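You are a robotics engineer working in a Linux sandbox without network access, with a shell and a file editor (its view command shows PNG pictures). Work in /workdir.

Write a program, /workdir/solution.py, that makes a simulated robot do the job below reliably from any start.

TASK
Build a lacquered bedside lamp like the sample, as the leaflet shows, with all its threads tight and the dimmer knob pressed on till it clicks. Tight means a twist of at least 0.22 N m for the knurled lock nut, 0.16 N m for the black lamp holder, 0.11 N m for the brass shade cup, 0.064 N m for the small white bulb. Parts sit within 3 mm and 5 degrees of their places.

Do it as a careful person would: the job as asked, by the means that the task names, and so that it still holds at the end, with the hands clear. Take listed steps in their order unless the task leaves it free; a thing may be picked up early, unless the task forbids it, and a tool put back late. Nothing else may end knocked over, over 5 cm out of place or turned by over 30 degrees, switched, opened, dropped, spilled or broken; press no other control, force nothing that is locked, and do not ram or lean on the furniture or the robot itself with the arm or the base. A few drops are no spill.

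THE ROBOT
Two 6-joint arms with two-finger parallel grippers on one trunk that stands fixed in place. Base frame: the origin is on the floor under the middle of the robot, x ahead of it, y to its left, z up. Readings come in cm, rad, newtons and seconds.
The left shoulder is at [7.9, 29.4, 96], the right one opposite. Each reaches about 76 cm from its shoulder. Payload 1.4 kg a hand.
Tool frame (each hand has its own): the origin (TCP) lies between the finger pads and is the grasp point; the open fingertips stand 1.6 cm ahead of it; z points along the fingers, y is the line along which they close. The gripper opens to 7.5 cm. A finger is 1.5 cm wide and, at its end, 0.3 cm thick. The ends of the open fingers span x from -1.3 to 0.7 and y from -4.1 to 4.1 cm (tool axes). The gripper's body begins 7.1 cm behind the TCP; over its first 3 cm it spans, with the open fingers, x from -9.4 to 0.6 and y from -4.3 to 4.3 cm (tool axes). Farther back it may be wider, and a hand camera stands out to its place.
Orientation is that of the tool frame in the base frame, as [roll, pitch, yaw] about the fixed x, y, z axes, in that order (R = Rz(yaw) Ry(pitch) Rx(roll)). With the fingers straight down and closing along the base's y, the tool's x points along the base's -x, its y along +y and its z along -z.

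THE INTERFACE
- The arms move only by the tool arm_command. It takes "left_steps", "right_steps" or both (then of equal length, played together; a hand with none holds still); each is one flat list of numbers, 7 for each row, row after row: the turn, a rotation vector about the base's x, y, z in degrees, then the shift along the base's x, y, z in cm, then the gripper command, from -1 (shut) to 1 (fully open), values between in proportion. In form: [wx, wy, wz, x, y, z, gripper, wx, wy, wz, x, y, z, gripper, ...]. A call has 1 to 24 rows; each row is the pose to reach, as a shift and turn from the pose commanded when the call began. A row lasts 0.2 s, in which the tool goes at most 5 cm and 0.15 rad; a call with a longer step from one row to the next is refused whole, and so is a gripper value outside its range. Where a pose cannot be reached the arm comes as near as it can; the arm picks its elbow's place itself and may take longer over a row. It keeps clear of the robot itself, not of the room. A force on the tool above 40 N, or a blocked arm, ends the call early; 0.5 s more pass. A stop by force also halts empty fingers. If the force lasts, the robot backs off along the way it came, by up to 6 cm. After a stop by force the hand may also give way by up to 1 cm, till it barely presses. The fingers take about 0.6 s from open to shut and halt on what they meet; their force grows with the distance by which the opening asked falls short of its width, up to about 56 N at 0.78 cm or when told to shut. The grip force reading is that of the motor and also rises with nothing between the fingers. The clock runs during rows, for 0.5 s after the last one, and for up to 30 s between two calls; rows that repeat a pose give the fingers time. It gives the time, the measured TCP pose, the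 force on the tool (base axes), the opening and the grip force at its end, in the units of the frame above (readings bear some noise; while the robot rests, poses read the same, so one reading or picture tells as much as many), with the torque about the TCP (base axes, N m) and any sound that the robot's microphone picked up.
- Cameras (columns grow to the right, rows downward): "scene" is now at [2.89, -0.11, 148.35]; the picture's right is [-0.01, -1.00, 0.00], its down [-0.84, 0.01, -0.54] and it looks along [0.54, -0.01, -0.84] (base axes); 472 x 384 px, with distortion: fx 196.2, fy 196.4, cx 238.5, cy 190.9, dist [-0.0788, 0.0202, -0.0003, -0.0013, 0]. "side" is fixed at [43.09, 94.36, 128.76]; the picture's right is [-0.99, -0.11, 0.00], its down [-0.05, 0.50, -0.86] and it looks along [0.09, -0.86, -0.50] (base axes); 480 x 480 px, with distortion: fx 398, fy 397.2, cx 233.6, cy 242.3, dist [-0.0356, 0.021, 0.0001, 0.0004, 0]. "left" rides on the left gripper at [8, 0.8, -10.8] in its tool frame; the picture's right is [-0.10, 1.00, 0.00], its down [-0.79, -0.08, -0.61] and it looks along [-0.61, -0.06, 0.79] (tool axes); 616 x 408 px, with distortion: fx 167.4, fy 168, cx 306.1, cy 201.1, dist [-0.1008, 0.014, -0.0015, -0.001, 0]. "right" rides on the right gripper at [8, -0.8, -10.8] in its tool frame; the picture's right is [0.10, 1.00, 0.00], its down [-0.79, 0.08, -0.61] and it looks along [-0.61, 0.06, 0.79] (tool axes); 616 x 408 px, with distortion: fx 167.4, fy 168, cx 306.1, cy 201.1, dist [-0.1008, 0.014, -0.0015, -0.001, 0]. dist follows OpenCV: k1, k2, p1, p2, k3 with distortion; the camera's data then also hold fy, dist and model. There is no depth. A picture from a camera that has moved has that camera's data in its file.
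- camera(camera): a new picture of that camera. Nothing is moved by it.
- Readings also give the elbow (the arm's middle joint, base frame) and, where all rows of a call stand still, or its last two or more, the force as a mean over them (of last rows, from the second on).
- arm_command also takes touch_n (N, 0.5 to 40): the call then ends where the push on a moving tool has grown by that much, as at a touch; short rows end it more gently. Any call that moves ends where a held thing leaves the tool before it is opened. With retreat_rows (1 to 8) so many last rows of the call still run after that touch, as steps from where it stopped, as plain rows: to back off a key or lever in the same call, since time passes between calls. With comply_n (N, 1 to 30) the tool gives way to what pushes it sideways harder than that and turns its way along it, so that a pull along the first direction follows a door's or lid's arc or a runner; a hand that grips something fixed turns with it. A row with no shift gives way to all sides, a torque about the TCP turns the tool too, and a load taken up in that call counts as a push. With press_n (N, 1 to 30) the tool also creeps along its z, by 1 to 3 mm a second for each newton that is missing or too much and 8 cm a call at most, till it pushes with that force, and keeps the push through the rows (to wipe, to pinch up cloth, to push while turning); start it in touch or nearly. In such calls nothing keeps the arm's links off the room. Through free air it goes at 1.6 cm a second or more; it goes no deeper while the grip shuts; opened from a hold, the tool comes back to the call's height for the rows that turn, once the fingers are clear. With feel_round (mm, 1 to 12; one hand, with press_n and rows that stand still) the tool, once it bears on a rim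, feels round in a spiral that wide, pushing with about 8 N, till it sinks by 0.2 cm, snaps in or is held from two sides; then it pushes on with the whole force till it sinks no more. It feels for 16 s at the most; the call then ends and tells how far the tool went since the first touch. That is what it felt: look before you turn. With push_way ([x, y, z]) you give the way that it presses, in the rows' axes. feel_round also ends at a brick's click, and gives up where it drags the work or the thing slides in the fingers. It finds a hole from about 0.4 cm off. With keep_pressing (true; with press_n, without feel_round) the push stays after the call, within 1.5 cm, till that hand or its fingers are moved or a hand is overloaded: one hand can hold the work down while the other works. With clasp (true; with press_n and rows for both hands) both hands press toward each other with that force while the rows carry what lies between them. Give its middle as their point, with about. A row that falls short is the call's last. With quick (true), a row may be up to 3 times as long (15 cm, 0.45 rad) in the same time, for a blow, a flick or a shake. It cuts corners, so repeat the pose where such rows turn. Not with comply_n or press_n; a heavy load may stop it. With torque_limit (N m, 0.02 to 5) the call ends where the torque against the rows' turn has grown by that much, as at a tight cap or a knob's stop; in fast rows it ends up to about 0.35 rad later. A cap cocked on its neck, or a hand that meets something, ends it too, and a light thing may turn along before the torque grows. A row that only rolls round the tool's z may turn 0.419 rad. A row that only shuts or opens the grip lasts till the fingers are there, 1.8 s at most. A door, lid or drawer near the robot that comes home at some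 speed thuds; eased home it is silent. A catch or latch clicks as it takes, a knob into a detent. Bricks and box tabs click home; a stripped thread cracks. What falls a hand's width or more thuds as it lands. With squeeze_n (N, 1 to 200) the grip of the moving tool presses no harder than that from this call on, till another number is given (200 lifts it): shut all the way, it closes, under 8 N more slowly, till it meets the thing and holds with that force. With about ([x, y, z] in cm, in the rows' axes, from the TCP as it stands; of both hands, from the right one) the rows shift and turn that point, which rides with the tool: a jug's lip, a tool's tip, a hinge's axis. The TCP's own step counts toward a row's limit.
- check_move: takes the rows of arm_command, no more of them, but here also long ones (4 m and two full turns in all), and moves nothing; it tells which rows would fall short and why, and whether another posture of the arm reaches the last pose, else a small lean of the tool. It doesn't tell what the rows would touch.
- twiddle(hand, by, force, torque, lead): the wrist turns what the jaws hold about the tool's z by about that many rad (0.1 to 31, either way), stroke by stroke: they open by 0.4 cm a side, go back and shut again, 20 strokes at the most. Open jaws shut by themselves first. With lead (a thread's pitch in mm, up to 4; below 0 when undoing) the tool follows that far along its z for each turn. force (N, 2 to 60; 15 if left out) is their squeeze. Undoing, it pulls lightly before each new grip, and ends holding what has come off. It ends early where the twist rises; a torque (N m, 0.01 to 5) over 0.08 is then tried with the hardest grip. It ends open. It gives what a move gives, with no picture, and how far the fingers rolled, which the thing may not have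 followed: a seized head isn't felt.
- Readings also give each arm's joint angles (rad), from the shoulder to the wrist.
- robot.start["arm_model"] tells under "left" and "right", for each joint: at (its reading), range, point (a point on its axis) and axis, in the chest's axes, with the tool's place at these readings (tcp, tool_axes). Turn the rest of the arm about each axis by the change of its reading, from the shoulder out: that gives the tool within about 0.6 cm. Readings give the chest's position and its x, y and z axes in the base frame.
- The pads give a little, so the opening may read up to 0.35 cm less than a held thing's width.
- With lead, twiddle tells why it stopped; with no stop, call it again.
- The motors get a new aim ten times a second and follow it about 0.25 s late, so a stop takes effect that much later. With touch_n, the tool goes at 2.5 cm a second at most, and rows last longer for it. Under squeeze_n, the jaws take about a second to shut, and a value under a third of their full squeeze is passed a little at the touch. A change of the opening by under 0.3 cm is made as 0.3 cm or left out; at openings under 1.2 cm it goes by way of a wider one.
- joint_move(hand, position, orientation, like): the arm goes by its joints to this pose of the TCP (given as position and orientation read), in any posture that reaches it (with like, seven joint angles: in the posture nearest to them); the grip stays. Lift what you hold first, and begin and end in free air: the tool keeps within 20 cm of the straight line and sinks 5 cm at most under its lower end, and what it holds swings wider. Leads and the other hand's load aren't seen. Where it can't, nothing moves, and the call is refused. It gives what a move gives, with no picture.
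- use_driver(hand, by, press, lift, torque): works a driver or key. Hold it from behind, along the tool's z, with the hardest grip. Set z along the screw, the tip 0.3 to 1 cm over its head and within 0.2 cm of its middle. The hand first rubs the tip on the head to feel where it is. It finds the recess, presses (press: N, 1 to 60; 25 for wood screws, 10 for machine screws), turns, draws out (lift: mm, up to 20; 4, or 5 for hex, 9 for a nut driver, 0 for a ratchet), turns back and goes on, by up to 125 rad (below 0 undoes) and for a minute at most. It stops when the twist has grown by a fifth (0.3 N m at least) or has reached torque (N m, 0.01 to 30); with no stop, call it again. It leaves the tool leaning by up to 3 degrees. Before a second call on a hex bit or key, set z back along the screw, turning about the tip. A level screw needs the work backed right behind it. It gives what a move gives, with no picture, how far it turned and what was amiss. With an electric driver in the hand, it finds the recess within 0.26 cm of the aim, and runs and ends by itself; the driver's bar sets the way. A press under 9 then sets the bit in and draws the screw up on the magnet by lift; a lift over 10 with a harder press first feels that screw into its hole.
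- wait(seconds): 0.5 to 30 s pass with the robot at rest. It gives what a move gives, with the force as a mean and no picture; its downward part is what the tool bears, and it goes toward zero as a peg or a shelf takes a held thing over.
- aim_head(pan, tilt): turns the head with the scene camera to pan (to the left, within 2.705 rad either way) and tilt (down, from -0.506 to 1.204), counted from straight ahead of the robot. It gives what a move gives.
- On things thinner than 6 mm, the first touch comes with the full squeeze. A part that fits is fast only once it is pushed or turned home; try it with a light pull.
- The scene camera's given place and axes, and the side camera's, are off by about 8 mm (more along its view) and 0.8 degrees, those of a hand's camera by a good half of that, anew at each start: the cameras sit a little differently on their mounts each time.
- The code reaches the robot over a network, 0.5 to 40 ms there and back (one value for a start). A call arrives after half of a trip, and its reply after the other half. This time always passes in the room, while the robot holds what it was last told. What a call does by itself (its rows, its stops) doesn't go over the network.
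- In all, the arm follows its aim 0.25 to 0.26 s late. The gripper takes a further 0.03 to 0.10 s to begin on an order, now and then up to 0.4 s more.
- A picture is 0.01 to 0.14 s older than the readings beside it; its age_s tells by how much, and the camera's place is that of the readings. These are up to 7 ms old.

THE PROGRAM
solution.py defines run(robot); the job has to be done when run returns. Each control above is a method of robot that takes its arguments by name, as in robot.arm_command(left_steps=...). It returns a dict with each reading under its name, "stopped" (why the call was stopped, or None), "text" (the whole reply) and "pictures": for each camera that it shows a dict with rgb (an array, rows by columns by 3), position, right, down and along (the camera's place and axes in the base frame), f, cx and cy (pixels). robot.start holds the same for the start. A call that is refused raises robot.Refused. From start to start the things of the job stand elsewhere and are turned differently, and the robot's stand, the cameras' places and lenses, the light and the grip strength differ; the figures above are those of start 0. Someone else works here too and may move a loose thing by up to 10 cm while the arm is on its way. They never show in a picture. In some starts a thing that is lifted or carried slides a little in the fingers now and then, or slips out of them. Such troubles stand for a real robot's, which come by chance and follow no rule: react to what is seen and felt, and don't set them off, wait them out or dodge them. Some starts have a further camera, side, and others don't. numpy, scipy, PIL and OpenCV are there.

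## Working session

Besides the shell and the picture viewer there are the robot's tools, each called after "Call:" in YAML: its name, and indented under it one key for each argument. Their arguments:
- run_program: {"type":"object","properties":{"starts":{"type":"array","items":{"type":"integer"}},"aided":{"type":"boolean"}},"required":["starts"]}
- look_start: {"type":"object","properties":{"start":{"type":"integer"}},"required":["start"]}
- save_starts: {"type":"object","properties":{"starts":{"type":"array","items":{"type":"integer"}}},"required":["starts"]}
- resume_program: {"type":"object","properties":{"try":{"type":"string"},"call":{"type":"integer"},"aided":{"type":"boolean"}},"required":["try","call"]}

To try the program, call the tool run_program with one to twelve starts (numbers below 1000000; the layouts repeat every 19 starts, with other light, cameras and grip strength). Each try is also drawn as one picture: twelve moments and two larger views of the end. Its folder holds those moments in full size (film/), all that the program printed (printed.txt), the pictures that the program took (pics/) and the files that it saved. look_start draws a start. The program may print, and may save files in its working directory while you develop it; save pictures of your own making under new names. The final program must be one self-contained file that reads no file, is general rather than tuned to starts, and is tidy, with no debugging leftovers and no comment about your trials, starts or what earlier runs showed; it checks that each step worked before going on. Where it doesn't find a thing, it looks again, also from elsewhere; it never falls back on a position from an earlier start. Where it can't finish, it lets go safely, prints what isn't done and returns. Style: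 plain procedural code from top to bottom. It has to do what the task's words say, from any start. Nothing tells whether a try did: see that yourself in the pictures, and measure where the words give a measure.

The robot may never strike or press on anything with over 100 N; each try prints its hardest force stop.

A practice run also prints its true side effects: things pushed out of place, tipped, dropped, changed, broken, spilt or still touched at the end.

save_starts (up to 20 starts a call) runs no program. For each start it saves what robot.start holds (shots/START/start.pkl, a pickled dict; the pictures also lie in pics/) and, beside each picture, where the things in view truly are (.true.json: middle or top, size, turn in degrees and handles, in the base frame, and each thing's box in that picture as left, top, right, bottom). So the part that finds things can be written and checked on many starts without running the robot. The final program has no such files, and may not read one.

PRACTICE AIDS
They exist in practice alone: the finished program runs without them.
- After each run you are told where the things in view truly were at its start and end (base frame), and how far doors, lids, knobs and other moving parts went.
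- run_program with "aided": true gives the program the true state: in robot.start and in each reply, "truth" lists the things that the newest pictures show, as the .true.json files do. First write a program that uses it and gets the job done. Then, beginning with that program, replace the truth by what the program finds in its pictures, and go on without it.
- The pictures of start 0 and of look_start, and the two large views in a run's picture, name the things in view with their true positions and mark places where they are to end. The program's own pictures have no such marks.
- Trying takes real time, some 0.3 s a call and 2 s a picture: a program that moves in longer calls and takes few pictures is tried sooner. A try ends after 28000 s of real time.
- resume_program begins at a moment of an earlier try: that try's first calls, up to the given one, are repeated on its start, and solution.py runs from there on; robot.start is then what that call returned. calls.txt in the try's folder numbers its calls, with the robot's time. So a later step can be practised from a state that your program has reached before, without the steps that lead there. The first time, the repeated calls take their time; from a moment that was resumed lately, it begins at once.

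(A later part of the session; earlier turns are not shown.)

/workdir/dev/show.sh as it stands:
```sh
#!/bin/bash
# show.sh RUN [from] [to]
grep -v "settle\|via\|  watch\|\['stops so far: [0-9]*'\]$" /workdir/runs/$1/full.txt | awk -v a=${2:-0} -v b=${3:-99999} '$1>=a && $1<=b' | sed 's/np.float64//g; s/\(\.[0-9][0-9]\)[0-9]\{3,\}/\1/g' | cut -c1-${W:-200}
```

```bash
cd /workdir && for r in runs/021_*; do echo $r; W=200 dev/show.sh $(basename $r) | grep -v follow | sed -n 1,110p | cut -c1-180; done | head -130
```

```text
runs/021_start0
331   plan nut 10 (0.2, 'left', 44, -42.49)
334   hover (0.88, 36) [ 0.02 -0.01] 1.0
336   low (0.8, 36) [ 0.02 -0.01]
341   gripped True 2.87 36.8 [ 0.78 -0.1   1.61] [-0.7  -0.   -0.72]
343   lifted (0.87, 21) 2.87 [ 0.09  0.01  0.05  0.   -0.   -0.  ]
351   over (0.42, 19) (0.88, 11) (0.42, 16) (0.89, 31) [ 0.03 -0.01  0.11 -0.   -0.    0.  ] [54.93  4.44 74.  ] 0.33
360 [{'centre': [55.0, 5.0, 94.7], 'yaw': 95.0, 'tilt': 2, 'foot_top_z': [94.2, 95.2]}]
362 sunk [0.06 0.01 0.34] 24.11 [(93.6, 95.0, 3)]
364 sunk [0.03 0.03 0.96] 31.69 [(93.0, 94.0, 0)]
366   wiggled [0.02 0.02 0.96] [(93.0, 95.0, 0)]
370 turned [-0.05  0.14  1.  ] [(93.0, 56.0, 0)]
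372 pulled 0.08 [(93.0, 55.0, 0)]
375 released [(93.0, 55.0, 0)]
379 0 638.6 [-0.05  0.11 -0.21] 2.81 0.16 15.6 [(93.0, -39.0, 0)]
382 1 648.1 [-0.05  0.04 -0.27] 2.92 0.18 12.3 [(92.9, -133.0, 0)]
385 2 657.6 [-0.03  0.07 -0.23] 2.82 0.2 12.8 [(92.9, 143.0, 0)]
388 3 667.1 [-0.1   0.05 -0.25] 2.92 0.19 11.8 [(92.8, 48.0, 0)]
391 4 676.5 [-0.07  0.12 -0.32] 2.81 0.23 13.1 [(92.8, -37.0, 0)]
394 5 685.9 [ 0.01  0.06 -0.28] 2.92 0.15 12.0 [(92.8, -132.0, 0)]
397 6 695.6 [-0.09  0.08 -0.25] 2.81 0.18 13.2 [(92.7, 143.0, 0)]
400 7 705.0 [-0.07  0.06 -0.27] 2.92 0.22 12.0 [(92.7, 47.0, 0)]
403 8 714.6 [-0.08  0.04 -0.24] 2.81 0.2 13.0 [(92.7, -37.0, 0)]
406 9 724.0 [-0.06  0.05 -0.18] 2.92 0.21 12.2 [(92.6, -132.0, 0)]
409 10 733.4 [-0.08  0.09 -0.22] 2.81 0.21 12.7 [(92.6, 143.0, 0)]
412 11 743.0 [-0.01  0.06 -0.33] 2.92 0.19 12.6 [(92.5, 49.0, 0)]
415 12 752.4 [-0.06  0.1  -0.21] 2.81 0.21 13.6 [(92.5, -37.0, 0)]
418 13 761.8 [-0.05  0.09 -0.26] 2.92 0.2 11.4 [(92.5, -133.0, 0)]
421 14 771.2 [-0.04  0.05 -0.27] 2.81 0.2 12.0 [(92.4, 143.0, 0)]
424 15 780.6 [-0.05  0.06 -0.23] 2.92 0.15 12.1 [(92.4, 47.0, 0)]
427 16 789.8 [-0.04  0.07 -0.28] 2.81 0.21 13.8 [(92.4, -37.0, 0)]
430 17 799.2 [ 0.01  0.06 -0.25] 2.92 0.21 12.4 [(92.3, -132.0, 0)]
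433 18 808.6 [-0.07  0.06 -0.25] 2.82 0.2 11.9 [(92.3, 143.0, 0)]
436 19 818.0 [-0.07  0.01 -0.23] 2.92 0.15 11.9 [(92.2, 48.0, 0)]
439 20 827.6 [-0.05  0.07 -0.31] 2.82 0.23 12.3 [(92.2, -37.0, 0)]
442 21 837.0 [-0.04  0.07 -0.23] 2.92 0.2 12.3 [(92.2, -132.0, 0)]
445 22 846.6 [-0.03  0.05 -0.27] 2.81 0.26 13.7 [(92.1, 143.0, 0)]
448 23 856.0 [-0.06  0.13 -0.26] 2.92 0.19 16.9 [(92.1, 120.0, 0)]
451 24 865.6 [-0.08  0.06 -0.24] 2.91 0.23 16.8 [(92.1, 118.0, 0)]
454 25 875.0 [-0.09  0.07 -0.22] 2.91 0.29 16.2 [(92.1, 117.0, 0)]
460  T None 0.0 0.12 [(0.083), (0.09), (0.106)] [(92.1, 117.0, 0), (77.4, 47.0, 0)]
466  T 15 17.4 0.23 [(0.199), (0.191), (0.176)] [(92.1, 116.0, 0), (77.4, 47.0, 0)]
472  T 22 23.3 0.22 [(0.212), (0.199), (0.184)] [(92.1, 114.0, 0), (77.4, 47.0, 0)]
478  T 30 31.3 0.41 [(0.271), (0.241), (0.25)] [(92.1, 111.0, 0), (77.4, 47.0, 0)]
484  T 40 37.9 0.46 [(0.295), (0.274), (0.294)] [(92.1, 107.0, 0), (77.4, 46.0, 0)]
490  T 56 55.8 0.57 [(0.334), (0.34), (0.275)] [(92.1, 95.0, 0), (77.4, 36.0, 0)]
493 open [(92.1, 95.0, 0), (77.4, 36.0, 0)]
494 == checkpoint nut tight call 494 t 950.8 real 1470
494   plan holder 11 (0.5, 'right', 44, -9.79)
497   hover (0.7, 44) [0.06 0.1 ] 1.0
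499   low (0.59, 12) [0.06 0.1 ]
504   gripped True 2.96 33.6 [ 0.98 -0.05  1.72] [-0.7   0.01 -0.71]
506   lifted None 2.96 [-0.  0.  0.  0.  0.  0.]
515   over (0.7, 18) (0.52, 31) (0.71, 23) (0.55, 13) [-0.1   0.01  0.   -0.   -0.    0.  ] [54.9   4.73 74.  ] 0.66
520   over (0.73, 24) (0.82, 31) (0.79, 26) (0.82, 12) [-0.11  0.01  0.04 -0.    0.    0.  ] [54.88  4.87 74.  ] 0.09
525 [{'centre': [54.9, 5.6, 95.9], 'yaw': 73.0, 'tilt': 1, 'foot_top_z': [94.2, 97.7]}]
527 sunk [0.01 0.07 0.42] 23.64 [(94.9, 73.0, 0)]
531 turned [ 0.08 -0.18  0.34] [(94.9, 34.0, 0)]
533 pulled 0.27 [(94.9, 35.0, 0)]
536 released [(94.9, 35.0, 0)]
540 0 1029.7 [ 0.08 -0.09  0.11] 3.09 0.2 13.7 [(94.9, -59.0, 0)]
543 1 1039.5 [ 0.13 -0.04  0.12] 3.01 0.21 11.8 [(94.8, -154.0, 0)]
546 2 1049.4 [ 0.1  -0.1   0.12] 3.13 0.21 14.9 [(94.8, 111.0, 0)]
549 3 1059.2 [ 0.11 -0.1   0.13] 3.01 0.2 9.2 [(94.7, 24.0, 0)]
552 4 1069.1 [ 0.19 -0.13  0.27] 3.09 0.2 14.8 [(94.7, -71.0, 0)]
555 5 1079.2 [ 0.03 -0.09  0.1 ] 3.09 0.21 13.5 [(94.7, -165.0, 0)]
558 6 1089.7 [0.08 0.03 0.17] 2.99 0.17 13.5 [(94.6, 99.0, 0)]
561 7 1099.5 [ 0.12 -0.06  0.21] 3.13 0.16 14.4 [(94.6, 5.0, 0)]
564 8 1109.2 [ 0.11 -0.03  0.11] 3.01 0.18 9.9 [(94.5, -84.0, 0)]
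567 9 1119.5 [ 0.1  -0.06  0.15] 3.11 0.19 13.5 [(94.5, -179.0, 0)]
570 10 1129.3 [ 0.12 -0.1   0.17] 3.03 0.23 9.4 [(94.5, 97.0, 0)]
573 11 1139.3 [ 0.03 -0.06  0.13] 3.13 0.23 13.6 [(94.5, 81.0, 0)]
576 12 1149.5 [ 0.07 -0.13  0.14] 3.09 0.31 12.8 [(94.5, 73.0, 0)]
582  T None 0.1 0.07 [(0.046), (0.081), (0.09)] [(94.5, 73.0, 0), (77.4, 36.0, 0)]
588  T 12 9.8 0.14 [(0.14), (0.14), (0.16)] [(94.5, 73.0, 0), (77.4, 36.0, 0)]
594  T 18 20.0 0.23 [(0.224), (0.223), (0.196)] [(94.5, 73.0, 0), (77.4, 36.0, 0)]
600  T 25 25.7 0.29 [(0.299), (0.289), (0.281)] [(94.5, 73.0, 0), (77.4, 36.0, 0)]
606  T 33 34.0 0.81 [(0.776), (0.759), (0.737)] [(94.5, 53.0, 0), (77.4, 16.0, 0)]
612  T 45 36.5 0.81 [(0.63), (0.686), (0.637)] [(94.5, 52.0, 0), (77.4, 15.0, 0)]
615 open [(94.5, 52.0, 0), (77.4, 15.0, 0)]
616 == checkpoint holder tight call 616 t 1223.2 real 2164
616   plan cup 12 (0.6, 'right', 48, 23.03)
618   hover (0.64, 36) [-0.01 -0.09] 0.95
620   low (0.61, 36) [ 0.08 -0.06]
628   gripped True 5.66 37.6 [ 0.97 -0.14  1.69] [-0.75 -0.01 -0.66]
630   lifted (0.83, 27) 5.64 [-0.03 -0.01 -0.02 -0.   -0.    0.  ]
637   over (0.35, 19) (0.2, 32) (0.65, 20) None [-0.05 -0.01 -0.11 -0.   -0.    0.  ] [54.93  4.94 74.  ] 0.07
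642 [{'centre': [55.1, 5.8, 97.1], 'yaw': 6.0, 'tilt': 1, 'foot_top_z': [96.4, 97.9]}]
644 sunk [-0.02 -0.02 -0.1 ] 30.84 [(96.9, 5.0, 0)]
646   wiggled [-0.03 -0.04 -0.11] [(96.9, 5.0, 0)]
650 turned [-0.27 -0.16 -0.23] [(96.9, -35.0, 2)]
652 pulled 0.22 [(96.9, -35.0, 2)]
654    >> 654 arm_command ['heard: thud']
655 released [(77.0, 169.0, 89)]
658    >> 658 arm_command ['stopped in row 15 (right hand): the held thing left the tool; the commanded pose is now the measured one']
660 slipped
667  T None 0.8 0.37 [(0.22), (0.087), (0.072)] [(74.7, 123.0, 0), (77.4, 7.0, 0)]
673  T 6 5.6 0.08 [(0.129), (0.164), (0.145)] [(74.7, 123.0, 0), (77.4, 7.0, 0)]
679  T 9 9.9 0.05 [(0.119), (0.131), (0.147)] [(74.7, 123.0, 0), (77.4, 6.0, 0)]
685  T 13 11.8 0.57 [(0.417), (0.341), (0.285)] [(74.7, 123.0, 0), (77.4, 5.0, 0)]
691  T 18 16.6 0.63 [(0.506), (0.433), (0.407)] [(74.7, 123.0, 0), (77.4, 3.0, 0)]
697  T 25 21.7 0.68 [(0.51), (0.474), (0.447)] [(74.7, 123.0, 0), (77.4, 1.0, 0)]
700 open [(74.7, 123.0, 0), (77.4, 1.0, 0)]
701 == checkpoint cup tight call 701 t 1374.0 real 2649
701   plan bulb 13 (0.4, 'right', -16, -24.0)
704   bulb 0.68 False
```

```bash
cd /workdir && wc -l src/* && cat src/10_motion.py
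```

```text
  119 src/10_motion.py
  244 src/20_belief.py
  553 src/30_vision.py
  289 src/40_moves.py
  388 src/50_pick.py
  455 src/60_build.py
 2048 total
import contextlib

import cv2
import numpy as np
from scipy.optimize import linear_sum_assignment
from scipy.spatial.transform import Rotation

# ---------------------------------------------------------------- geometry

UP = np.array([0.0, 0.0, 1.0])


def turn(vector):
    return cv2.Rodrigues(np.asarray(vector, float))[0]


def turn_of(matrix):
    return Rotation.from_matrix(matrix).as_rotvec()


def frame(position=(0, 0, 0), rotation=np.eye(3)):
    result = np.eye(4)
    result[:3, :3], result[:3, 3] = rotation, position
    return result


def turn_about(point, vector):
    rotation = turn(vector)
    return frame(point - rotation @ point, rotation)


def apply(pose, points):
    return np.asarray(points) @ pose[:3, :3].T + pose[:3, 3]


def raised(pose, height):
    return frame(height * UP) @ pose


def level_way(heading):
    return np.array([np.cos(np.radians(heading)), np.sin(np.radians(heading)), 0])


def heading_of(way):
    return np.degrees(np.arctan2(way[1], way[0]))


def wrapped(angle):
    return (angle + 180) % 360 - 180


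def hand_pose(position, tilt, heading):
    """Tool frame with level jaws whose fingers lean from straight down toward the heading."""
    rotation = Rotation.from_euler("ZY", [heading, -tilt], degrees=True).as_matrix()
    return frame(position, rotation @ np.diag([-1.0, 1.0, -1.0]))


# ---------------------------------------------------------------- arm model

HANDS = ("left", "right")
JOINTS = [0, 1, 3, 4, 5, 6]
FRICTION = np.array([0.006, 0.017, 0.016, 0.020, 0.012, 0.012])
GEAR_PLAY = 0.002
ARM = {}
STATE = {}
BELIEF = {}


def chain(hand, q, stand=np.eye(4)):
    """Tool frame, joint axes and points on them for the joint angles q."""
    arm = ARM[hand]
    pose = stand @ arm["chest"]
    axes, points = np.zeros((6, 3)), np.zeros((6, 3))
    for k in range(6):
        axes[k], points[k] = pose[:3, :3] @ arm["axis"][k], apply(pose, arm["point"][k])
        pose = pose @ turn_about(arm["point"][k], arm["axis"][k] * (q[k] - arm["at"][k]))
    return pose @ arm["tool"], axes, points


def solve(hand, goal, q, stand=np.eye(4), offset=0.0, margin=0.0):
    """Joint angles near q that put the tool at the goal frame, or None."""
    low, high = ARM[hand]["range"].T
    for _ in range(25):
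        tool, axes, points = chain(hand, q + offset, stand)
        error = np.r_[goal[:3, 3] - tool[:3, 3], 20 * turn_of(goal[:3, :3] @ tool[:3, :3].T)]
        if np.linalg.norm(error) < 0.002:
            return q
        jacobian = np.c_[np.cross(axes, tool[:3, 3] - points), 20 * axes].T
        step = np.linalg.solve(jacobian.T @ jacobian + 0.2 * np.eye(6), jacobian.T @ error)
        q = np.clip(q + step / max(1, np.abs(step).max() / 0.5), low + margin, high - margin)
    return None


def read(reply):
    """Takes over the readings of a reply."""
    STATE["reply"] = reply
    STATE["heard"] += str(reply.get("heard") or "")
    for hand, arm in ARM.items():
        rotation = Rotation.from_euler("xyz", reply[hand + "_orientation"]).as_matrix()
        coarse = np.array(reply[hand + "_joint angles"])[JOINTS]
        fine = solve(hand, frame(reply[hand + "_position"], rotation), coarse)
        motor = coarse if fine is None else fine
        arm["way"] = np.clip(arm["way"] + (motor - arm["motor"]) / GEAR_PLAY, -1, 1)
        arm["motor"], arm["width"] = motor, reply[hand + "_width"]


def set_up_arms(robot):
    STATE.update(robot=robot, heard="", busy="left", retries=0, chance=np.random.default_rng(0))
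    start = robot.start
    for hand in HANDS:
        model = start["arm_model"][hand]
        at, axis = np.array(model["at"])[JOINTS], np.array(model["axis"])[JOINTS]
        ARM[hand] = dict(
            at=at, axis=axis / np.linalg.norm(axis, axis=1, keepdims=True),
            point=np.array(model["point"])[JOINTS], range=np.array(model["range"])[JOINTS],
            chest=frame(start["chest position"], np.array(start["chest axes"]).T),
            tool=frame(model["tcp"], Rotation.from_matrix(np.array(model["tool_axes"]).T).as_matrix()),
            motor=at, command=at, way=np.zeros(6), grip=1.0, friction=np.array([FRICTION, FRICTION]))
    read(start)
```

```bash
cd /workdir && cat src/00* src/20_belief.py
```

```text
# ---------------------------------------------------------------- what is known of the robot and the things

def value(name):
    return BELIEF["mean"][BELIEF["names"] == name]


def drop_unknown(name):
    keep = BELIEF["names"] != name
    BELIEF.update(names=BELIEF["names"][keep], mean=BELIEF["mean"][keep], cov=BELIEF["cov"][np.ix_(keep, keep)])


def add_unknown(name, sigma, mean=0.0):
    """Adds six numbers that the pictures are to tell, or starts them afresh."""
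    drop_unknown(name)
    cov = np.pad(BELIEF["cov"], (0, 6))
    cov[-6:, -6:] = np.diag((np.asarray(sigma, float) + 1e-4) ** 2)
    BELIEF.update(names=np.r_[BELIEF["names"], [name] * 6], mean=np.r_[BELIEF["mean"], np.zeros(6) + mean], cov=cov)


def loosen(name, sigma):
    """Allows for a change of about sigma in an unknown since it was last seen."""
    chosen = BELIEF["names"] == name
    BELIEF["cov"][chosen, chosen] += np.square(sigma)


def reset_belief():
    STATE.update(postures=0, calibrated=False, clutter=[])
    THINGS.clear()
    BELIEF.update(names=np.array([], str), mean=np.zeros(0), cov=np.zeros((0, 0)))
    add_unknown("scene mount", [0.8, 0.8, 1.2, 0.015, 0.015, 0.015])
    for hand in HANDS:
        ARM[hand]["wobble"] = None
        add_unknown(hand + " offset", [0.02, 0.02, 0.02, 0.04, 0.04, 0.04])
        add_unknown(hand + " play", [0.001] * 6, [-0.002, -0.0005, 0, -0.001, -0.0015, -0.001])
        add_unknown(hand + " sag", [0, 0.001, 0.001, 0.004, 0.004, 0.004], [0, 0.001, 0.001, 0.004, 0.005, 0.005])
        add_unknown(hand + " stand", [0.8, 0.8, 1.0, 0.012, 0.012, 0.005])
        add_unknown(hand + " mount", [0.5, 0.5, 0.5, 0.01, 0.01, 0.01])


def nudged(pose, name):
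    """The pose, shifted and turned about its own origin by the unknown of that name."""
    six = value(name)
    return frame(pose[:3, 3] + six[:3], turn(six[3:]) @ pose[:3, :3])


def twists(name, point, axes=np.eye(3)):
    """How space moves for a small change of each unknown, if the named one shifts and turns it at the point."""
    result = np.zeros((6, len(BELIEF["mean"])))
    result[:, BELIEF["names"] == name] = np.block([[axes, np.cross(point, axes.T).T], [0 * axes, axes]])
    return result


def stand_of(hand):
    shoulder = frame(apply(ARM[hand]["chest"], ARM[hand]["point"][0]))
    return nudged(shoulder, hand + " stand") @ np.linalg.inv(shoulder)


def error_terms(hand, q, way):
    """The weights with which the unknowns of an arm add to its joint readings."""
    tool, axes, points = chain(hand, q)
    load = np.zeros(6)
    for mass, place, joints in ((1.4, points[1:3].mean(0), 2), (1.0, points[2:4].mean(0), 3),
                                (0.9, points[4], 4), (0.8, apply(tool, [0, 0, -9]), 6)):
        load[:joints] -= 0.098 * mass * (np.cross(place - points, UP) * axes).sum(1)[:joints]
    return {hand + " offset": np.ones(6), hand + " play": way, hand + " sag": load}


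def joint_error(terms):
    return sum(value(name) * weight for name, weight in terms.items())


def posture(hand):
    """All that tells where an arm is now. Each new posture has a small error of its own, its wobble."""
    arm = ARM[hand]
    if arm["wobble"] is None or np.abs(arm["motor"] - arm["wobble at"]).max() > 0.1:
        STATE["postures"] += 1
        arm["wobble"], arm["wobble at"] = f"wobble {STATE['postures']}", arm["motor"]
        add_unknown(arm["wobble"], [0.001, 0.0007, 0.0007, 0.0012, 0.0015, 0.0012])
    terms = {**error_terms(hand, arm["motor"], arm["way"]), arm["wobble"]: np.ones(6)}
    return dict(motor=arm["motor"], width=arm["width"], terms=terms)


def forget_wobbles():
    for name in set(BELIEF["names"]) - {arm["wobble"] for arm in ARM.values()}:
        if name.startswith("wobble"):
            drop_unknown(name)


def true_tool(hand, state):
    """The true tool frame in that posture, and how the unknowns move it."""
    tool, axes, points = chain(hand, state["motor"] + joint_error(state["terms"]), stand_of(hand))
    motion = twists(hand + " stand", points[0])
    for name, weight in state["terms"].items():
        motion[:, BELIEF["names"] == name] = np.c_[np.cross(points, axes), axes].T * weight
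    return tool, motion


def tool_now(hand):
    return true_tool(hand, posture(hand))[0]


def reach(hand, goal, seed, margin=0.04):
    """The motor angles near the seed that truly put the tool at the goal frame, or None."""
    for _ in range(2):
        if seed is not None:
            seed = solve(hand, goal, seed, stand_of(hand), joint_error(error_terms(hand, seed, 0)), margin)
    return seed


# ---------------------------------------------------------------- the parts

TABLE = 74.0
# Colour and outline of each kind of thing: convex pieces, each as (radius, height) pairs about the thing's axis.
KINDS = {
    "cone": ("red", [[(2.93, 0), (2.88, 0.7), (2.33, 1.24), (1.39, 1.79)]]),
    "disc": ("yellow", [[(2.39, 0), (2.41, 0.8)]]),
    "spacer": ("yellow", [[(1.29, 0), (1.28, 0.72)]]),
    "vase": ("black", [[(1.64, 0), (2.76, 0.67), (2.76, 1.77), (1.36, 3.16)]]),
    "neck": ("green", [[(1.85, 0), (1.86, 0.72), (1.57, 1.07), (0.99, 1.37)]]),
    "nut": ("yellow", [[(1.5, 0), (1.5, 0.8)]]),
    "holder": ("black", [[(1.55, 0), (1.6, 1.15)], [(1.2, 1.15), (1.16, 3.3)]]),
    "cup": ("yellow", [[(2.84, 0), (2.82, 1.32)]]),
    "bulb": ("white", [[(0.7, 1.5), (1.2, 2.5), (1.33, 3.4), (1.3, 4.4), (1.0, 5.2), (0.5, 5.6)], [(0.58, 0), (0.58, 1.5)]]),
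    "shade": ("yellow", [[(2.51, 0), (2.56, 7.7)]]),
    "knob": ("yellow", [[(1.03, 0), (0.98, 1.1)]]),
    "pin": ("grey", [[(0.3, 0), (0.3, 0.65)]]),
    "crown": ("black", [[(2.2, 0), (2.82, 0.7), (2.85, 1.38), (2.35, 1.73), (1.42, 2.08)]]),
    "base": ("red", [[(6.68, 0), (6.76, 1.67), (6.09, 2.28), (4.5, 2.51)], [(0.5, 2.6), (0.5, 19.5)]]),
    "sample": ("red", [[(6.68, 0), (6.76, 1.67), (6.09, 2.28), (4.5, 2.51)], [(2.9, 2.6), (2.9, 31.0)]]),
}
KINDS.update({colour + " bead": (colour, [[(1.29, 0), (1.82, 0.21), (2.06, 0.82), (2.04, 1.17), (1.81, 1.45), (1.01, 1.77)]])
              for colour in ("red", "green", "blue")})
EITHER_WAY_UP = ("disc", "spacer", "red bead", "green bead", "blue bead", "nut", "cup", "shade", "knob")
# The parts in the order of building. Their levels, like all heights on the lamp, are counted from the foot of its base.
PARTS = [("cone", 2.5), ("disc", 4.3), ("green bead", 5.2), ("spacer", 7.0), ("vase", 7.8), ("spacer", 11.0), ("red bead", 11.8),
         ("disc", 13.6), ("blue bead", 14.5), ("neck", 16.3), ("nut", 17.7), ("holder", 18.75), ("cup", 20.0), ("bulb", 20.8),
         ("shade", 20.4), ("crown", 27.5), ("knob", 2.6)]
ROD_TOP, HOLDER_TOP = 19.5, 22.2
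THINGS = []
CIRCLE = np.array([[np.cos(a), np.sin(a), 0] for a in np.linspace(0, 2 * np.pi, 48, endpoint=False)])
# One finger with the jaws shut, and the gripper's body, wrist and camera, as corners in the tool frame.
FINGER = np.array([[0.7, 0, 1.6], [0.7, 0.3, 1.6], [-0.5, 0, 1.6], [-0.5, 0.3, 1.6],
                   [0.7, 0, -5], [0.7, 2.4, -5], [-5.5, 0, -4], [-5.5, 2.4, -4]])
BODY = [np.array([[x, y, z] for x, z in profile for y in (-half_width, half_width)]) for half_width, profile in (
    (4.6, [(0.8, -5), (-7, -5), (-9.4, -6.8), (-9.4, -10.1), (0.8, -10.1)]),
    (3.2, [(-1.2, -10), (-7.6, -10), (-7.6, -19), (-1.2, -19)]),
    (2.3, [(8.8, -10.4), (10.0, -12.1), (8.2, -13.5), (7.0, -11.6)]))]


def clouds(kind):
    return [np.vstack([CIRCLE * radius + UP * height for radius, height in piece]) for piece in KINDS[kind][1]]


def fingers(width):
    return [(FINGER + [0, width / 2, 0]) * [1, side, 1] for side in (1, -1)]


def lying_bulb(middle, heading):
    """The frame of the bulb as it lies on the table with the middle of its glass there and its cap toward the heading."""
    return frame([*middle[:2], TABLE + 1.3], turn(heading * UP) @ turn([0, -np.pi / 2, 0])) @ frame([0, 0, -3.6])


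def upside_down(kind, pose):
    return pose @ frame(height_of(kind) * UP, turn([0, np.pi, 0]))


def put(thing, pose, sigma, on="table"):
    """Starts the estimate of a thing's pose afresh: on the table, on the lamp's base or in a hand, in the frame of that."""
    thing.update(anchor=pose, on=on)
    add_unknown(thing["name"], sigma)


def lose(thing):
    thing.update(anchor=None, on="table")
    drop_unknown(thing["name"])


def pose_of(thing):
    return nudged(thing["anchor"], thing["name"])


def first(kind):
    return next((thing for thing in THINGS if thing["kind"] == kind), None)


def placed_things():
    return [thing for thing in THINGS if (first("base") if thing["on"] == "base" else thing)["anchor"] is not None]


def held_thing(hand):
    return next((thing for thing in THINGS if thing["on"] == hand), None)


def radius_of(kind):
    return max(radius for piece in KINDS[kind][1] for radius, _ in piece)


def height_of(kind):
    return max(height for piece in KINDS[kind][1] for _, height in piece)


def points_of(thing, pose):
    return apply(pose, np.vstack(clouds(thing["kind"])))


def carrier_of(thing, tools=None):
    """The frame of what a thing is on, now or with the tools as given, and how the unknowns move it."""
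    if thing["on"] in HANDS:
        return tools[thing["on"]] if tools else true_tool(thing["on"], posture(thing["on"]))
    return room_pose(first("base")) if thing["on"] == "base" else (np.eye(4), 0)


def room_pose(thing, tools=None):
    """A thing's frame in the room, and how the unknowns move it."""
    carrier, motion = carrier_of(thing, tools)
    pose = carrier @ pose_of(thing)
    return pose, motion + twists(thing["name"], pose[:3, 3], carrier[:3, :3])


def on_lamp(height, offset=0):
    """A point at a height over the foot of the lamp's base, on its axis or offset from that."""
    return apply(room_pose(first("base"))[0], height * UP + offset)


def off_axis(pose):
    return np.linalg.norm((pose[:3, 3] - on_lamp(0))[:2])


def obstacles(leave_out=()):
    """Everything that stands on the table, as upright cylinders: x, y, radius, and the heights of top and bottom."""
    result = list(STATE["clutter"])
    for thing in placed_things():
        if thing["on"] not in HANDS and thing["name"] not in leave_out:
            for cloud in clouds(thing["kind"]):
                points = apply(room_pose(thing)[0], cloud)
                middle = points[:, :2].mean(0)
                result.append([*middle, np.linalg.norm(points[:, :2] - middle, axis=1).max(), points[:, 2].max(), TABLE])
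    return np.array(result).reshape(-1, 5)


def room_around(point, cylinders):
    return (np.linalg.norm(point[:2] - cylinders[:, :2], axis=1) - cylinders[:, 2]).min(initial=99)cat: 'src/00*': No such file or directory
```

```bash
cd /workdir && cat src/30_vision.py | sed -n 1,290p
```

```text
# ---------------------------------------------------------------- pictures

GRID = np.stack(np.meshgrid(np.arange(15, 85, 0.25), np.arange(-65, 70, 0.25), [TABLE], indexing="ij"), -1)[:, :, 0]
HUES = {"red": (335, 378), "yellow": (18, 70), "green": (95, 185), "blue": (195, 270)}


def camera_frame(data):
    return frame(data["position"], Rotation.from_matrix(np.array([data["right"], data["down"], data["along"]]).T).as_matrix())


def place_camera(picture):
    """Sets the picture's camera frame and tool frames from the present belief."""
    name = picture["camera"]
    picture["tools"] = {hand: true_tool(hand, picture[hand]) for hand in HANDS}
    carrier, motion = picture["tools"].get(name, (np.eye(4), 0))
    picture["pose"] = carrier @ nudged(picture["mount"], name + " mount")
    picture["motion"] = motion + twists(name + " mount", picture["pose"][:3, 3], carrier[:3, :3])


def project(picture, points):
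    """Pixel places of points; far outside the picture for those beside or behind the camera."""
    local = (points - picture["pose"][:3, 3]) @ picture["pose"][:3, :3]
    ahead = local[..., 2] > 0.25 * np.linalg.norm(local, axis=-1)
    x, y = (np.where(ahead, local[..., k] / np.maximum(local[..., 2], 1e-6), 4.0) for k in (0, 1))
    k1, k2, p1, p2, k3 = picture["dist"]
    r2 = x * x + y * y
    gain = 1 + r2 * (k1 + r2 * (k2 + r2 * k3))
    return np.stack([picture["f"] * (x * gain + 2 * p1 * x * y + p2 * (r2 + 2 * x * x)) + picture["cx"],
                     picture["fy"] * (y * gain + 2 * p2 * x * y + p1 * (r2 + 2 * y * y)) + picture["cy"]], -1)


def sample(image, pixels):
    pixels = np.atleast_3d(pixels.T).T.astype(np.float32) if pixels.ndim == 2 else pixels.astype(np.float32)
    return cv2.remap(image, pixels[..., 0], pixels[..., 1], cv2.INTER_LINEAR)


def free_view(picture):
    """Mask of the pixels that the robot itself does not cover."""
    mask = np.zeros(picture["rgb"].shape[:2], np.uint8)
    mask[3:-3, 3:-3] = 1
    for hand in HANDS:
        state, own = picture[hand], hand == picture["camera"]
        tool = picture["tools"][hand][0]
        pieces = [apply(tool, piece) for piece in fingers(state["width"]) + BODY[:2 if own else 3]]
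        if not own:
            pieces += links(chain(hand, state["motor"])[2])
        for k, piece in enumerate(pieces):
            pixels = project(picture, piece)
            pixels = pixels[np.abs(pixels).max(1) < 1500]
            if len(pixels):
                hull = cv2.convexHull(pixels.round().astype(np.int32))
                cv2.fillConvexPoly(mask, hull, 0)
                cv2.polylines(mask, [hull], True, 0, 2 + own if k < 4 and STATE["calibrated"] else 17)
    return mask


def links(points):
    """The upper arm, the forearm and the wrist as convex pieces."""
    joint = 3.6 * np.array([[x, y, z] for x in (-1, 1) for y in (-1, 1) for z in (-1, 1)])
    return [np.vstack([points[k] + joint, points[k + 1] + joint]) for k in range(1, 5)]


def develop(data, camera):
    """Makes a picture ready for use, with its colours as shares of the table's colour."""
    picture = dict(data, camera=camera, mount=camera_frame(data), **{hand: posture(hand) for hand in HANDS})
    if camera in HANDS:
        picture["mount"] = np.linalg.inv(chain(camera, ARM[camera]["motor"])[0]) @ picture["mount"]
    place_camera(picture)
    picture["free"] = free_view(picture)
    colours = picture["rgb"].astype(np.float32)
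    pixels = project(picture, GRID[70:200:4, 90:450:4].reshape(-1, 3))
    bare = (sample(picture["free"], pixels)[0] > 0) & ~covered(pixels, [line for _, line in known_outlines(picture)], 3.0)
    seen = sample(colours, pixels)[0][bare]
    if len(seen) > 100:
        ARM.get(camera, STATE)["white"] = np.median(seen[seen.min(1) >= np.percentile(seen.min(1), 30)], axis=0) + 1
    picture["colours"] = colours / ARM.get(camera, STATE)["white"]
    return picture


def colour_masks(colours):
    """Which of the colours, given as shares of the table's, are those of the parts and of the bare table."""
    hue, strength, light = cv2.split(cv2.cvtColor(colours, cv2.COLOR_RGB2HSV))
    coloured = (strength > 0.3) & (strength * light > 0.07)
    masks = {name: coloured & ((hue - low) % 360 < high - low) for name, (low, high) in HUES.items()}
    masks["black"] = (light < 0.45) & (strength * light < 0.12)
    masks["table"] = (light > 0.6) & (strength < 0.16)
    return masks


def seen_from_above(picture, points, lines):
    """The pixel places of points, and which of them the picture shows steeply enough, past the robot and those outlines."""
    free = picture["free"].copy()
    for _, pixels, _ in lines:
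        cv2.fillConvexPoly(free, pixels.round().astype(np.int32), 0)
    pixels, sight = project(picture, points), picture["pose"][:3, 3] - points
    return pixels, (sample(free, pixels) > 0) & (sight[..., 2] > 0.42 * np.linalg.norm(sight, axis=-1))


def top_view(pictures, height):
    """The table as seen from above at that height over it: the pictures' median, past the robot and the known things."""
    grid, layers = GRID + height * UP, []
    for picture in pictures:
        pixels, valid = seen_from_above(picture, grid, [line for _, line in known_outlines(picture)])
        colours = sample(picture["colours"], pixels)
        bare = cv2.erode((colour_masks(colours)["table"] & valid).astype(np.float32), np.ones((5, 5)))[..., None]
        colours *= (cv2.blur(bare, (41, 41))[..., None] + 0.001) / (cv2.blur(colours * bare, (41, 41)) + 0.001)
        layers.append(np.where(valid[..., None], colours, np.inf))
    layers = np.sort(layers, axis=0)
    count = np.isfinite(layers).sum(0, keepdims=True)
    median = sum(np.take_along_axis(layers, np.maximum(count - k, 0) // 2, 0)[0] for k in (0, 1)) / 2
    return np.where(count[0] > 0, median, 1).astype(np.float32), count[0, ..., 0] > 0


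def find_spots(pictures, height=0.9):
    """Patches of one colour that stand free on the table: their colour, middle and radius."""
    colours, valid = top_view(pictures, height)
    masks = colour_masks(colours)
    masks["white"] = masks["table"] & (cv2.GaussianBlur(colours.min(2), (0, 0), 1.0) > 1.06)
    masks["any"] = ~masks["table"]
    spots = []
    for colour in ("red", "yellow", "green", "blue", "black", "white", "any"):
        mask = cv2.morphologyEx(masks[colour].astype(np.uint8), cv2.MORPH_CLOSE, np.ones((3, 3)))
        for contour in cv2.findContours(mask, cv2.RETR_LIST, cv2.CHAIN_APPROX_SIMPLE)[0]:
            hull = cv2.convexHull(contour)
            moments = cv2.moments(hull)
            radius = 0.25 * np.sqrt(moments["m00"] / np.pi)
            if not 0.6 < radius < 9 or cv2.arcLength(hull, True) * 0.25 > 9.5 * radius or cv2.contourArea(contour, True) > 0:
                continue
            middle = np.array([moments["m10"], moments["m01"]]) / moments["m00"]
            rays = hull[:, 0] - middle
            ring = middle + rays * (1 + 4 / np.linalg.norm(rays, axis=1, keepdims=True))
            if sample(masks["table"].astype(np.uint8), ring).mean() > 0.5:
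                spots.append(dict(colour=colour, radius=radius, whole=sample(valid.astype(np.uint8), ring).mean() > 0.85,
                                  point=GRID[0, 0] + [0.25 * middle[1], 0.25 * middle[0], height]))
    return spots


# ---------------------------------------------------------------- fitting the belief to the pictures

def improve(prior, jacobian, residual):
    """One Gauss-Newton step of the belief, from a prior given as mean and inverse covariance."""
    mean, information = prior
    BELIEF["cov"] = np.linalg.inv(information + jacobian.T @ jacobian)
    BELIEF["mean"] = BELIEF["mean"] + BELIEF["cov"] @ (information @ (mean - BELIEF["mean"]) - jacobian.T @ residual)


def align(pictures):
    """Brings the hand cameras' pictures into rough agreement with the first picture by their patches of colour."""
    prior = BELIEF["mean"].copy(), np.linalg.inv(BELIEF["cov"])
    spots = [[spot for spot in find_spots([picture]) if spot["whole"] and spot["colour"] not in ("white", "any")]
             for picture in pictures]
    sights = [np.array([np.linalg.solve(picture["pose"], np.r_[spot["point"], 1])[:3] for spot in found]).reshape(-1, 3)
              for picture, found in zip(pictures, spots)]
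    for scale in (4, 3, 2, 1.5, 1, 0.7, 0.5, 0.5):
        seen = []
        for picture, sight in zip(pictures, sights):
            place_camera(picture)
            rays = sight @ picture["pose"][:3, :3].T
            rays /= rays[:, 2:]
            points = picture["pose"][:3, 3] + rays * (TABLE + 0.9 - picture["pose"][2, 3])
            shifts = picture["motion"][:3] - np.cross(points[:, None], picture["motion"][3:].T).transpose(0, 2, 1)
            seen.append((points[:, :2], (shifts - rays[..., None] * shifts[:, 2:])[:, :2]))
        rows, residuals = [], []
        for found, (points, shifts) in zip(spots[1:], seen[1:]):
            for spot, point, shift in zip(found, points, shifts):
                alike = np.array([other["colour"] == spot["colour"] and 0.6 < spot["radius"] / other["radius"] < 1.7
                                  for other in spots[0]])
                gaps = np.linalg.norm(point - seen[0][0], axis=1) + 100 * ~alike
                k = gaps.argmin()
                weight = 2 / (1 + (gaps[k] / scale) ** 2)
                rows.append(weight * (shift - seen[0][1][k]))
                residuals.append(weight * (point - seen[0][0][k]))
        improve(prior, np.vstack(rows), np.concatenate(residuals))
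    for picture in pictures:
        place_camera(picture)


def outline(picture, cloud):
    """Points along the outline of a convex piece, with their pixel places and outward normals; None if out of view."""
    pixels = project(picture, cloud)
    if np.abs(pixels).max() > 1500:
        return None
    corners = cv2.convexHull(pixels.astype(np.float32), returnPoints=False)[:, 0]
    corners = np.r_[corners, corners[0]]
    sides = np.diff(pixels[corners], axis=0)
    run = np.r_[0, np.cumsum(np.linalg.norm(sides, axis=1))]
    stops = (np.arange(36) + 0.5) / 36 * run[-1]
    side = np.searchsorted(run, stops) - 1
    share = ((stops - run[side]) / np.diff(run)[side])[:, None]
    points = cloud[corners[side]] * (1 - share) + cloud[corners[side + 1]] * share
    normals = sides[side][:, ::-1] * [1, -1] / np.diff(run)[side, None]
    return points, project(picture, points), normals


def find_edges(picture, pixels, normals, reach):
    """How far along each normal the nearest strong edge lies, and its contrast."""
    steps = np.arange(-reach - 1.5, reach + 1.51, 0.25)
    places = (pixels[:, None] + normals[:, None] * steps[:, None]).astype(np.float32)
    colours = cv2.remap(picture["colours"], places[..., 0], places[..., 1], cv2.INTER_CUBIC)
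    contrast, outside, steps = np.linalg.norm(colours[:, 6:] - colours[:, :-6], axis=2), colours[:, 6:], steps[3:-3]
    greyness = np.clip(1.6 - 2.5 * np.ptp(outside, axis=2) / (outside.max(2) + 0.05), 0.15, 1)
    best = (contrast * greyness * np.exp(-0.5 * (steps / reach) ** 2))[:, 3:-3].argmax(1) + 3
    row = np.arange(len(pixels))
    for _ in range(3):
        best = np.clip(best - 1 + contrast[row[:, None], best[:, None] + [-1, 0, 1]].argmax(1), 2, len(steps) - 3)
    before, peak, after = (contrast[row, best + k] for k in (-2, 0, 2))
    return steps[best] + np.clip(0.25 * (before - after) / np.minimum(before - 2 * peak + after, -1e-6), -0.5, 0.5), peak


def covered(pixels, lines, margin):
    """Which pixel places lie inside any of the outlines, or within the margin of one."""
    inside = np.zeros(len(pixels), bool)
    for _, places, normals in lines:
        inside |= (pixels @ normals.T - (places * normals).sum(1)).max(1) < margin
    return inside


def measure(picture, line, usable, reach):
    """Compares an outline with the picture: the gaps in pixels, their contrast, and how a twist of the thing moves them."""
    points, pixels, normals = (part[usable] for part in line)
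    gaps, contrast = find_edges(picture, pixels, normals, reach)
    slopes = ((project(picture, points[:, None] + 0.01 * np.eye(3)) - pixels[:, None]) * normals[:, None]).sum(2) / 0.01
    return -gaps, contrast, np.c_[slopes, np.cross(points, slopes)]


def outlines(picture, kind, pose):
    return [outline(picture, apply(pose, cloud)) for cloud in clouds(kind)]


def compare(picture, kind, lines, others, reach):
    """Measures what can be seen of a thing's outline past the robot and the other things."""
    results = []
    for line in lines if kind in ("holder", "bulb") else lines[:1]:
        if line is not None:
            usable = sample(picture["free"], line[1])[0] > 0
            usable &= ~covered(line[1], others, 2.0) & ~covered(line[1], [o for o in lines if o and o is not line], 1.0)
            if usable.sum() > 5:
                results.append(measure(picture, line, usable, reach))
    return [np.concatenate(part) for part in zip(*results)]


def trust(gaps, contrast, reach):
    return np.clip(contrast / 0.2 - 0.2, 0, 1) / (1 + (gaps / (0.3 * reach)) ** 2)


def adjust(pictures, reaches=(3, 2, 1.5), prior=None):
    """Fits the belief to the outlines of the things in the pictures."""
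    prior = prior or (BELIEF["mean"].copy(), np.linalg.inv(BELIEF["cov"]))
    things = placed_things()
    for reach in reaches:
        rows, residuals = [np.zeros((0, len(prior[0])))], [np.zeros(0)]
        for picture in pictures:
            place_camera(picture)
            poses = [room_pose(thing, picture["tools"]) for thing in things]
            lines = [outlines(picture, thing["kind"], pose) for thing, (pose, _) in zip(things, poses)]
            picture["match"] = {}
            for thing, (_, motion), own in zip(things, poses, lines):
                others = [line for group in lines if group is not own for line in group if line]
                result = compare(picture, thing["kind"], own, others, reach)
                if not result or (thing["kind"], thing["on"]) == ("bulb", "table"):
                    continue
                gaps, contrast, slopes = result
                weights = trust(gaps, contrast, reach)
                picture["match"][thing["name"]] = weights.mean(), len(gaps)
                picture.setdefault("gaps", {})[thing["name"]] = gaps, contrast  #D
                if weights.mean() > 0.3 * (reach < 2.5):
                    block = np.c_[slopes @ (motion - picture["motion"]), gaps]
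                    block -= 0.6 * weights @ block / (weights.sum() + 1)
                    block *= np.sqrt(weights)[:, None] / (0.3 if thing["kind"] == "base" else 0.7)
                    rows.append(block[:, :-1])
                    residuals.append(block[:, -1])
        improve(prior, np.vstack(rows), np.concatenate(residuals))
    for picture in pictures:
        place_camera(picture)


def colour_share(pictures, colour, points):
    """The share of these points that show the colour, wherever the pictures show them. Glare counts half."""
    shares = []
    for picture in pictures:
        pixels = project(picture, points)
        colours = sample(picture["colours"], pixels)
        masks = colour_masks(colours)
        share = np.maximum(masks.get(colour, masks["table"]), 0.5 * (colours.min(2) > 1))
        shares += list(share[sample(picture["free"], pixels) > 0])
    return np.mean(shares) if shares else 0.0
```

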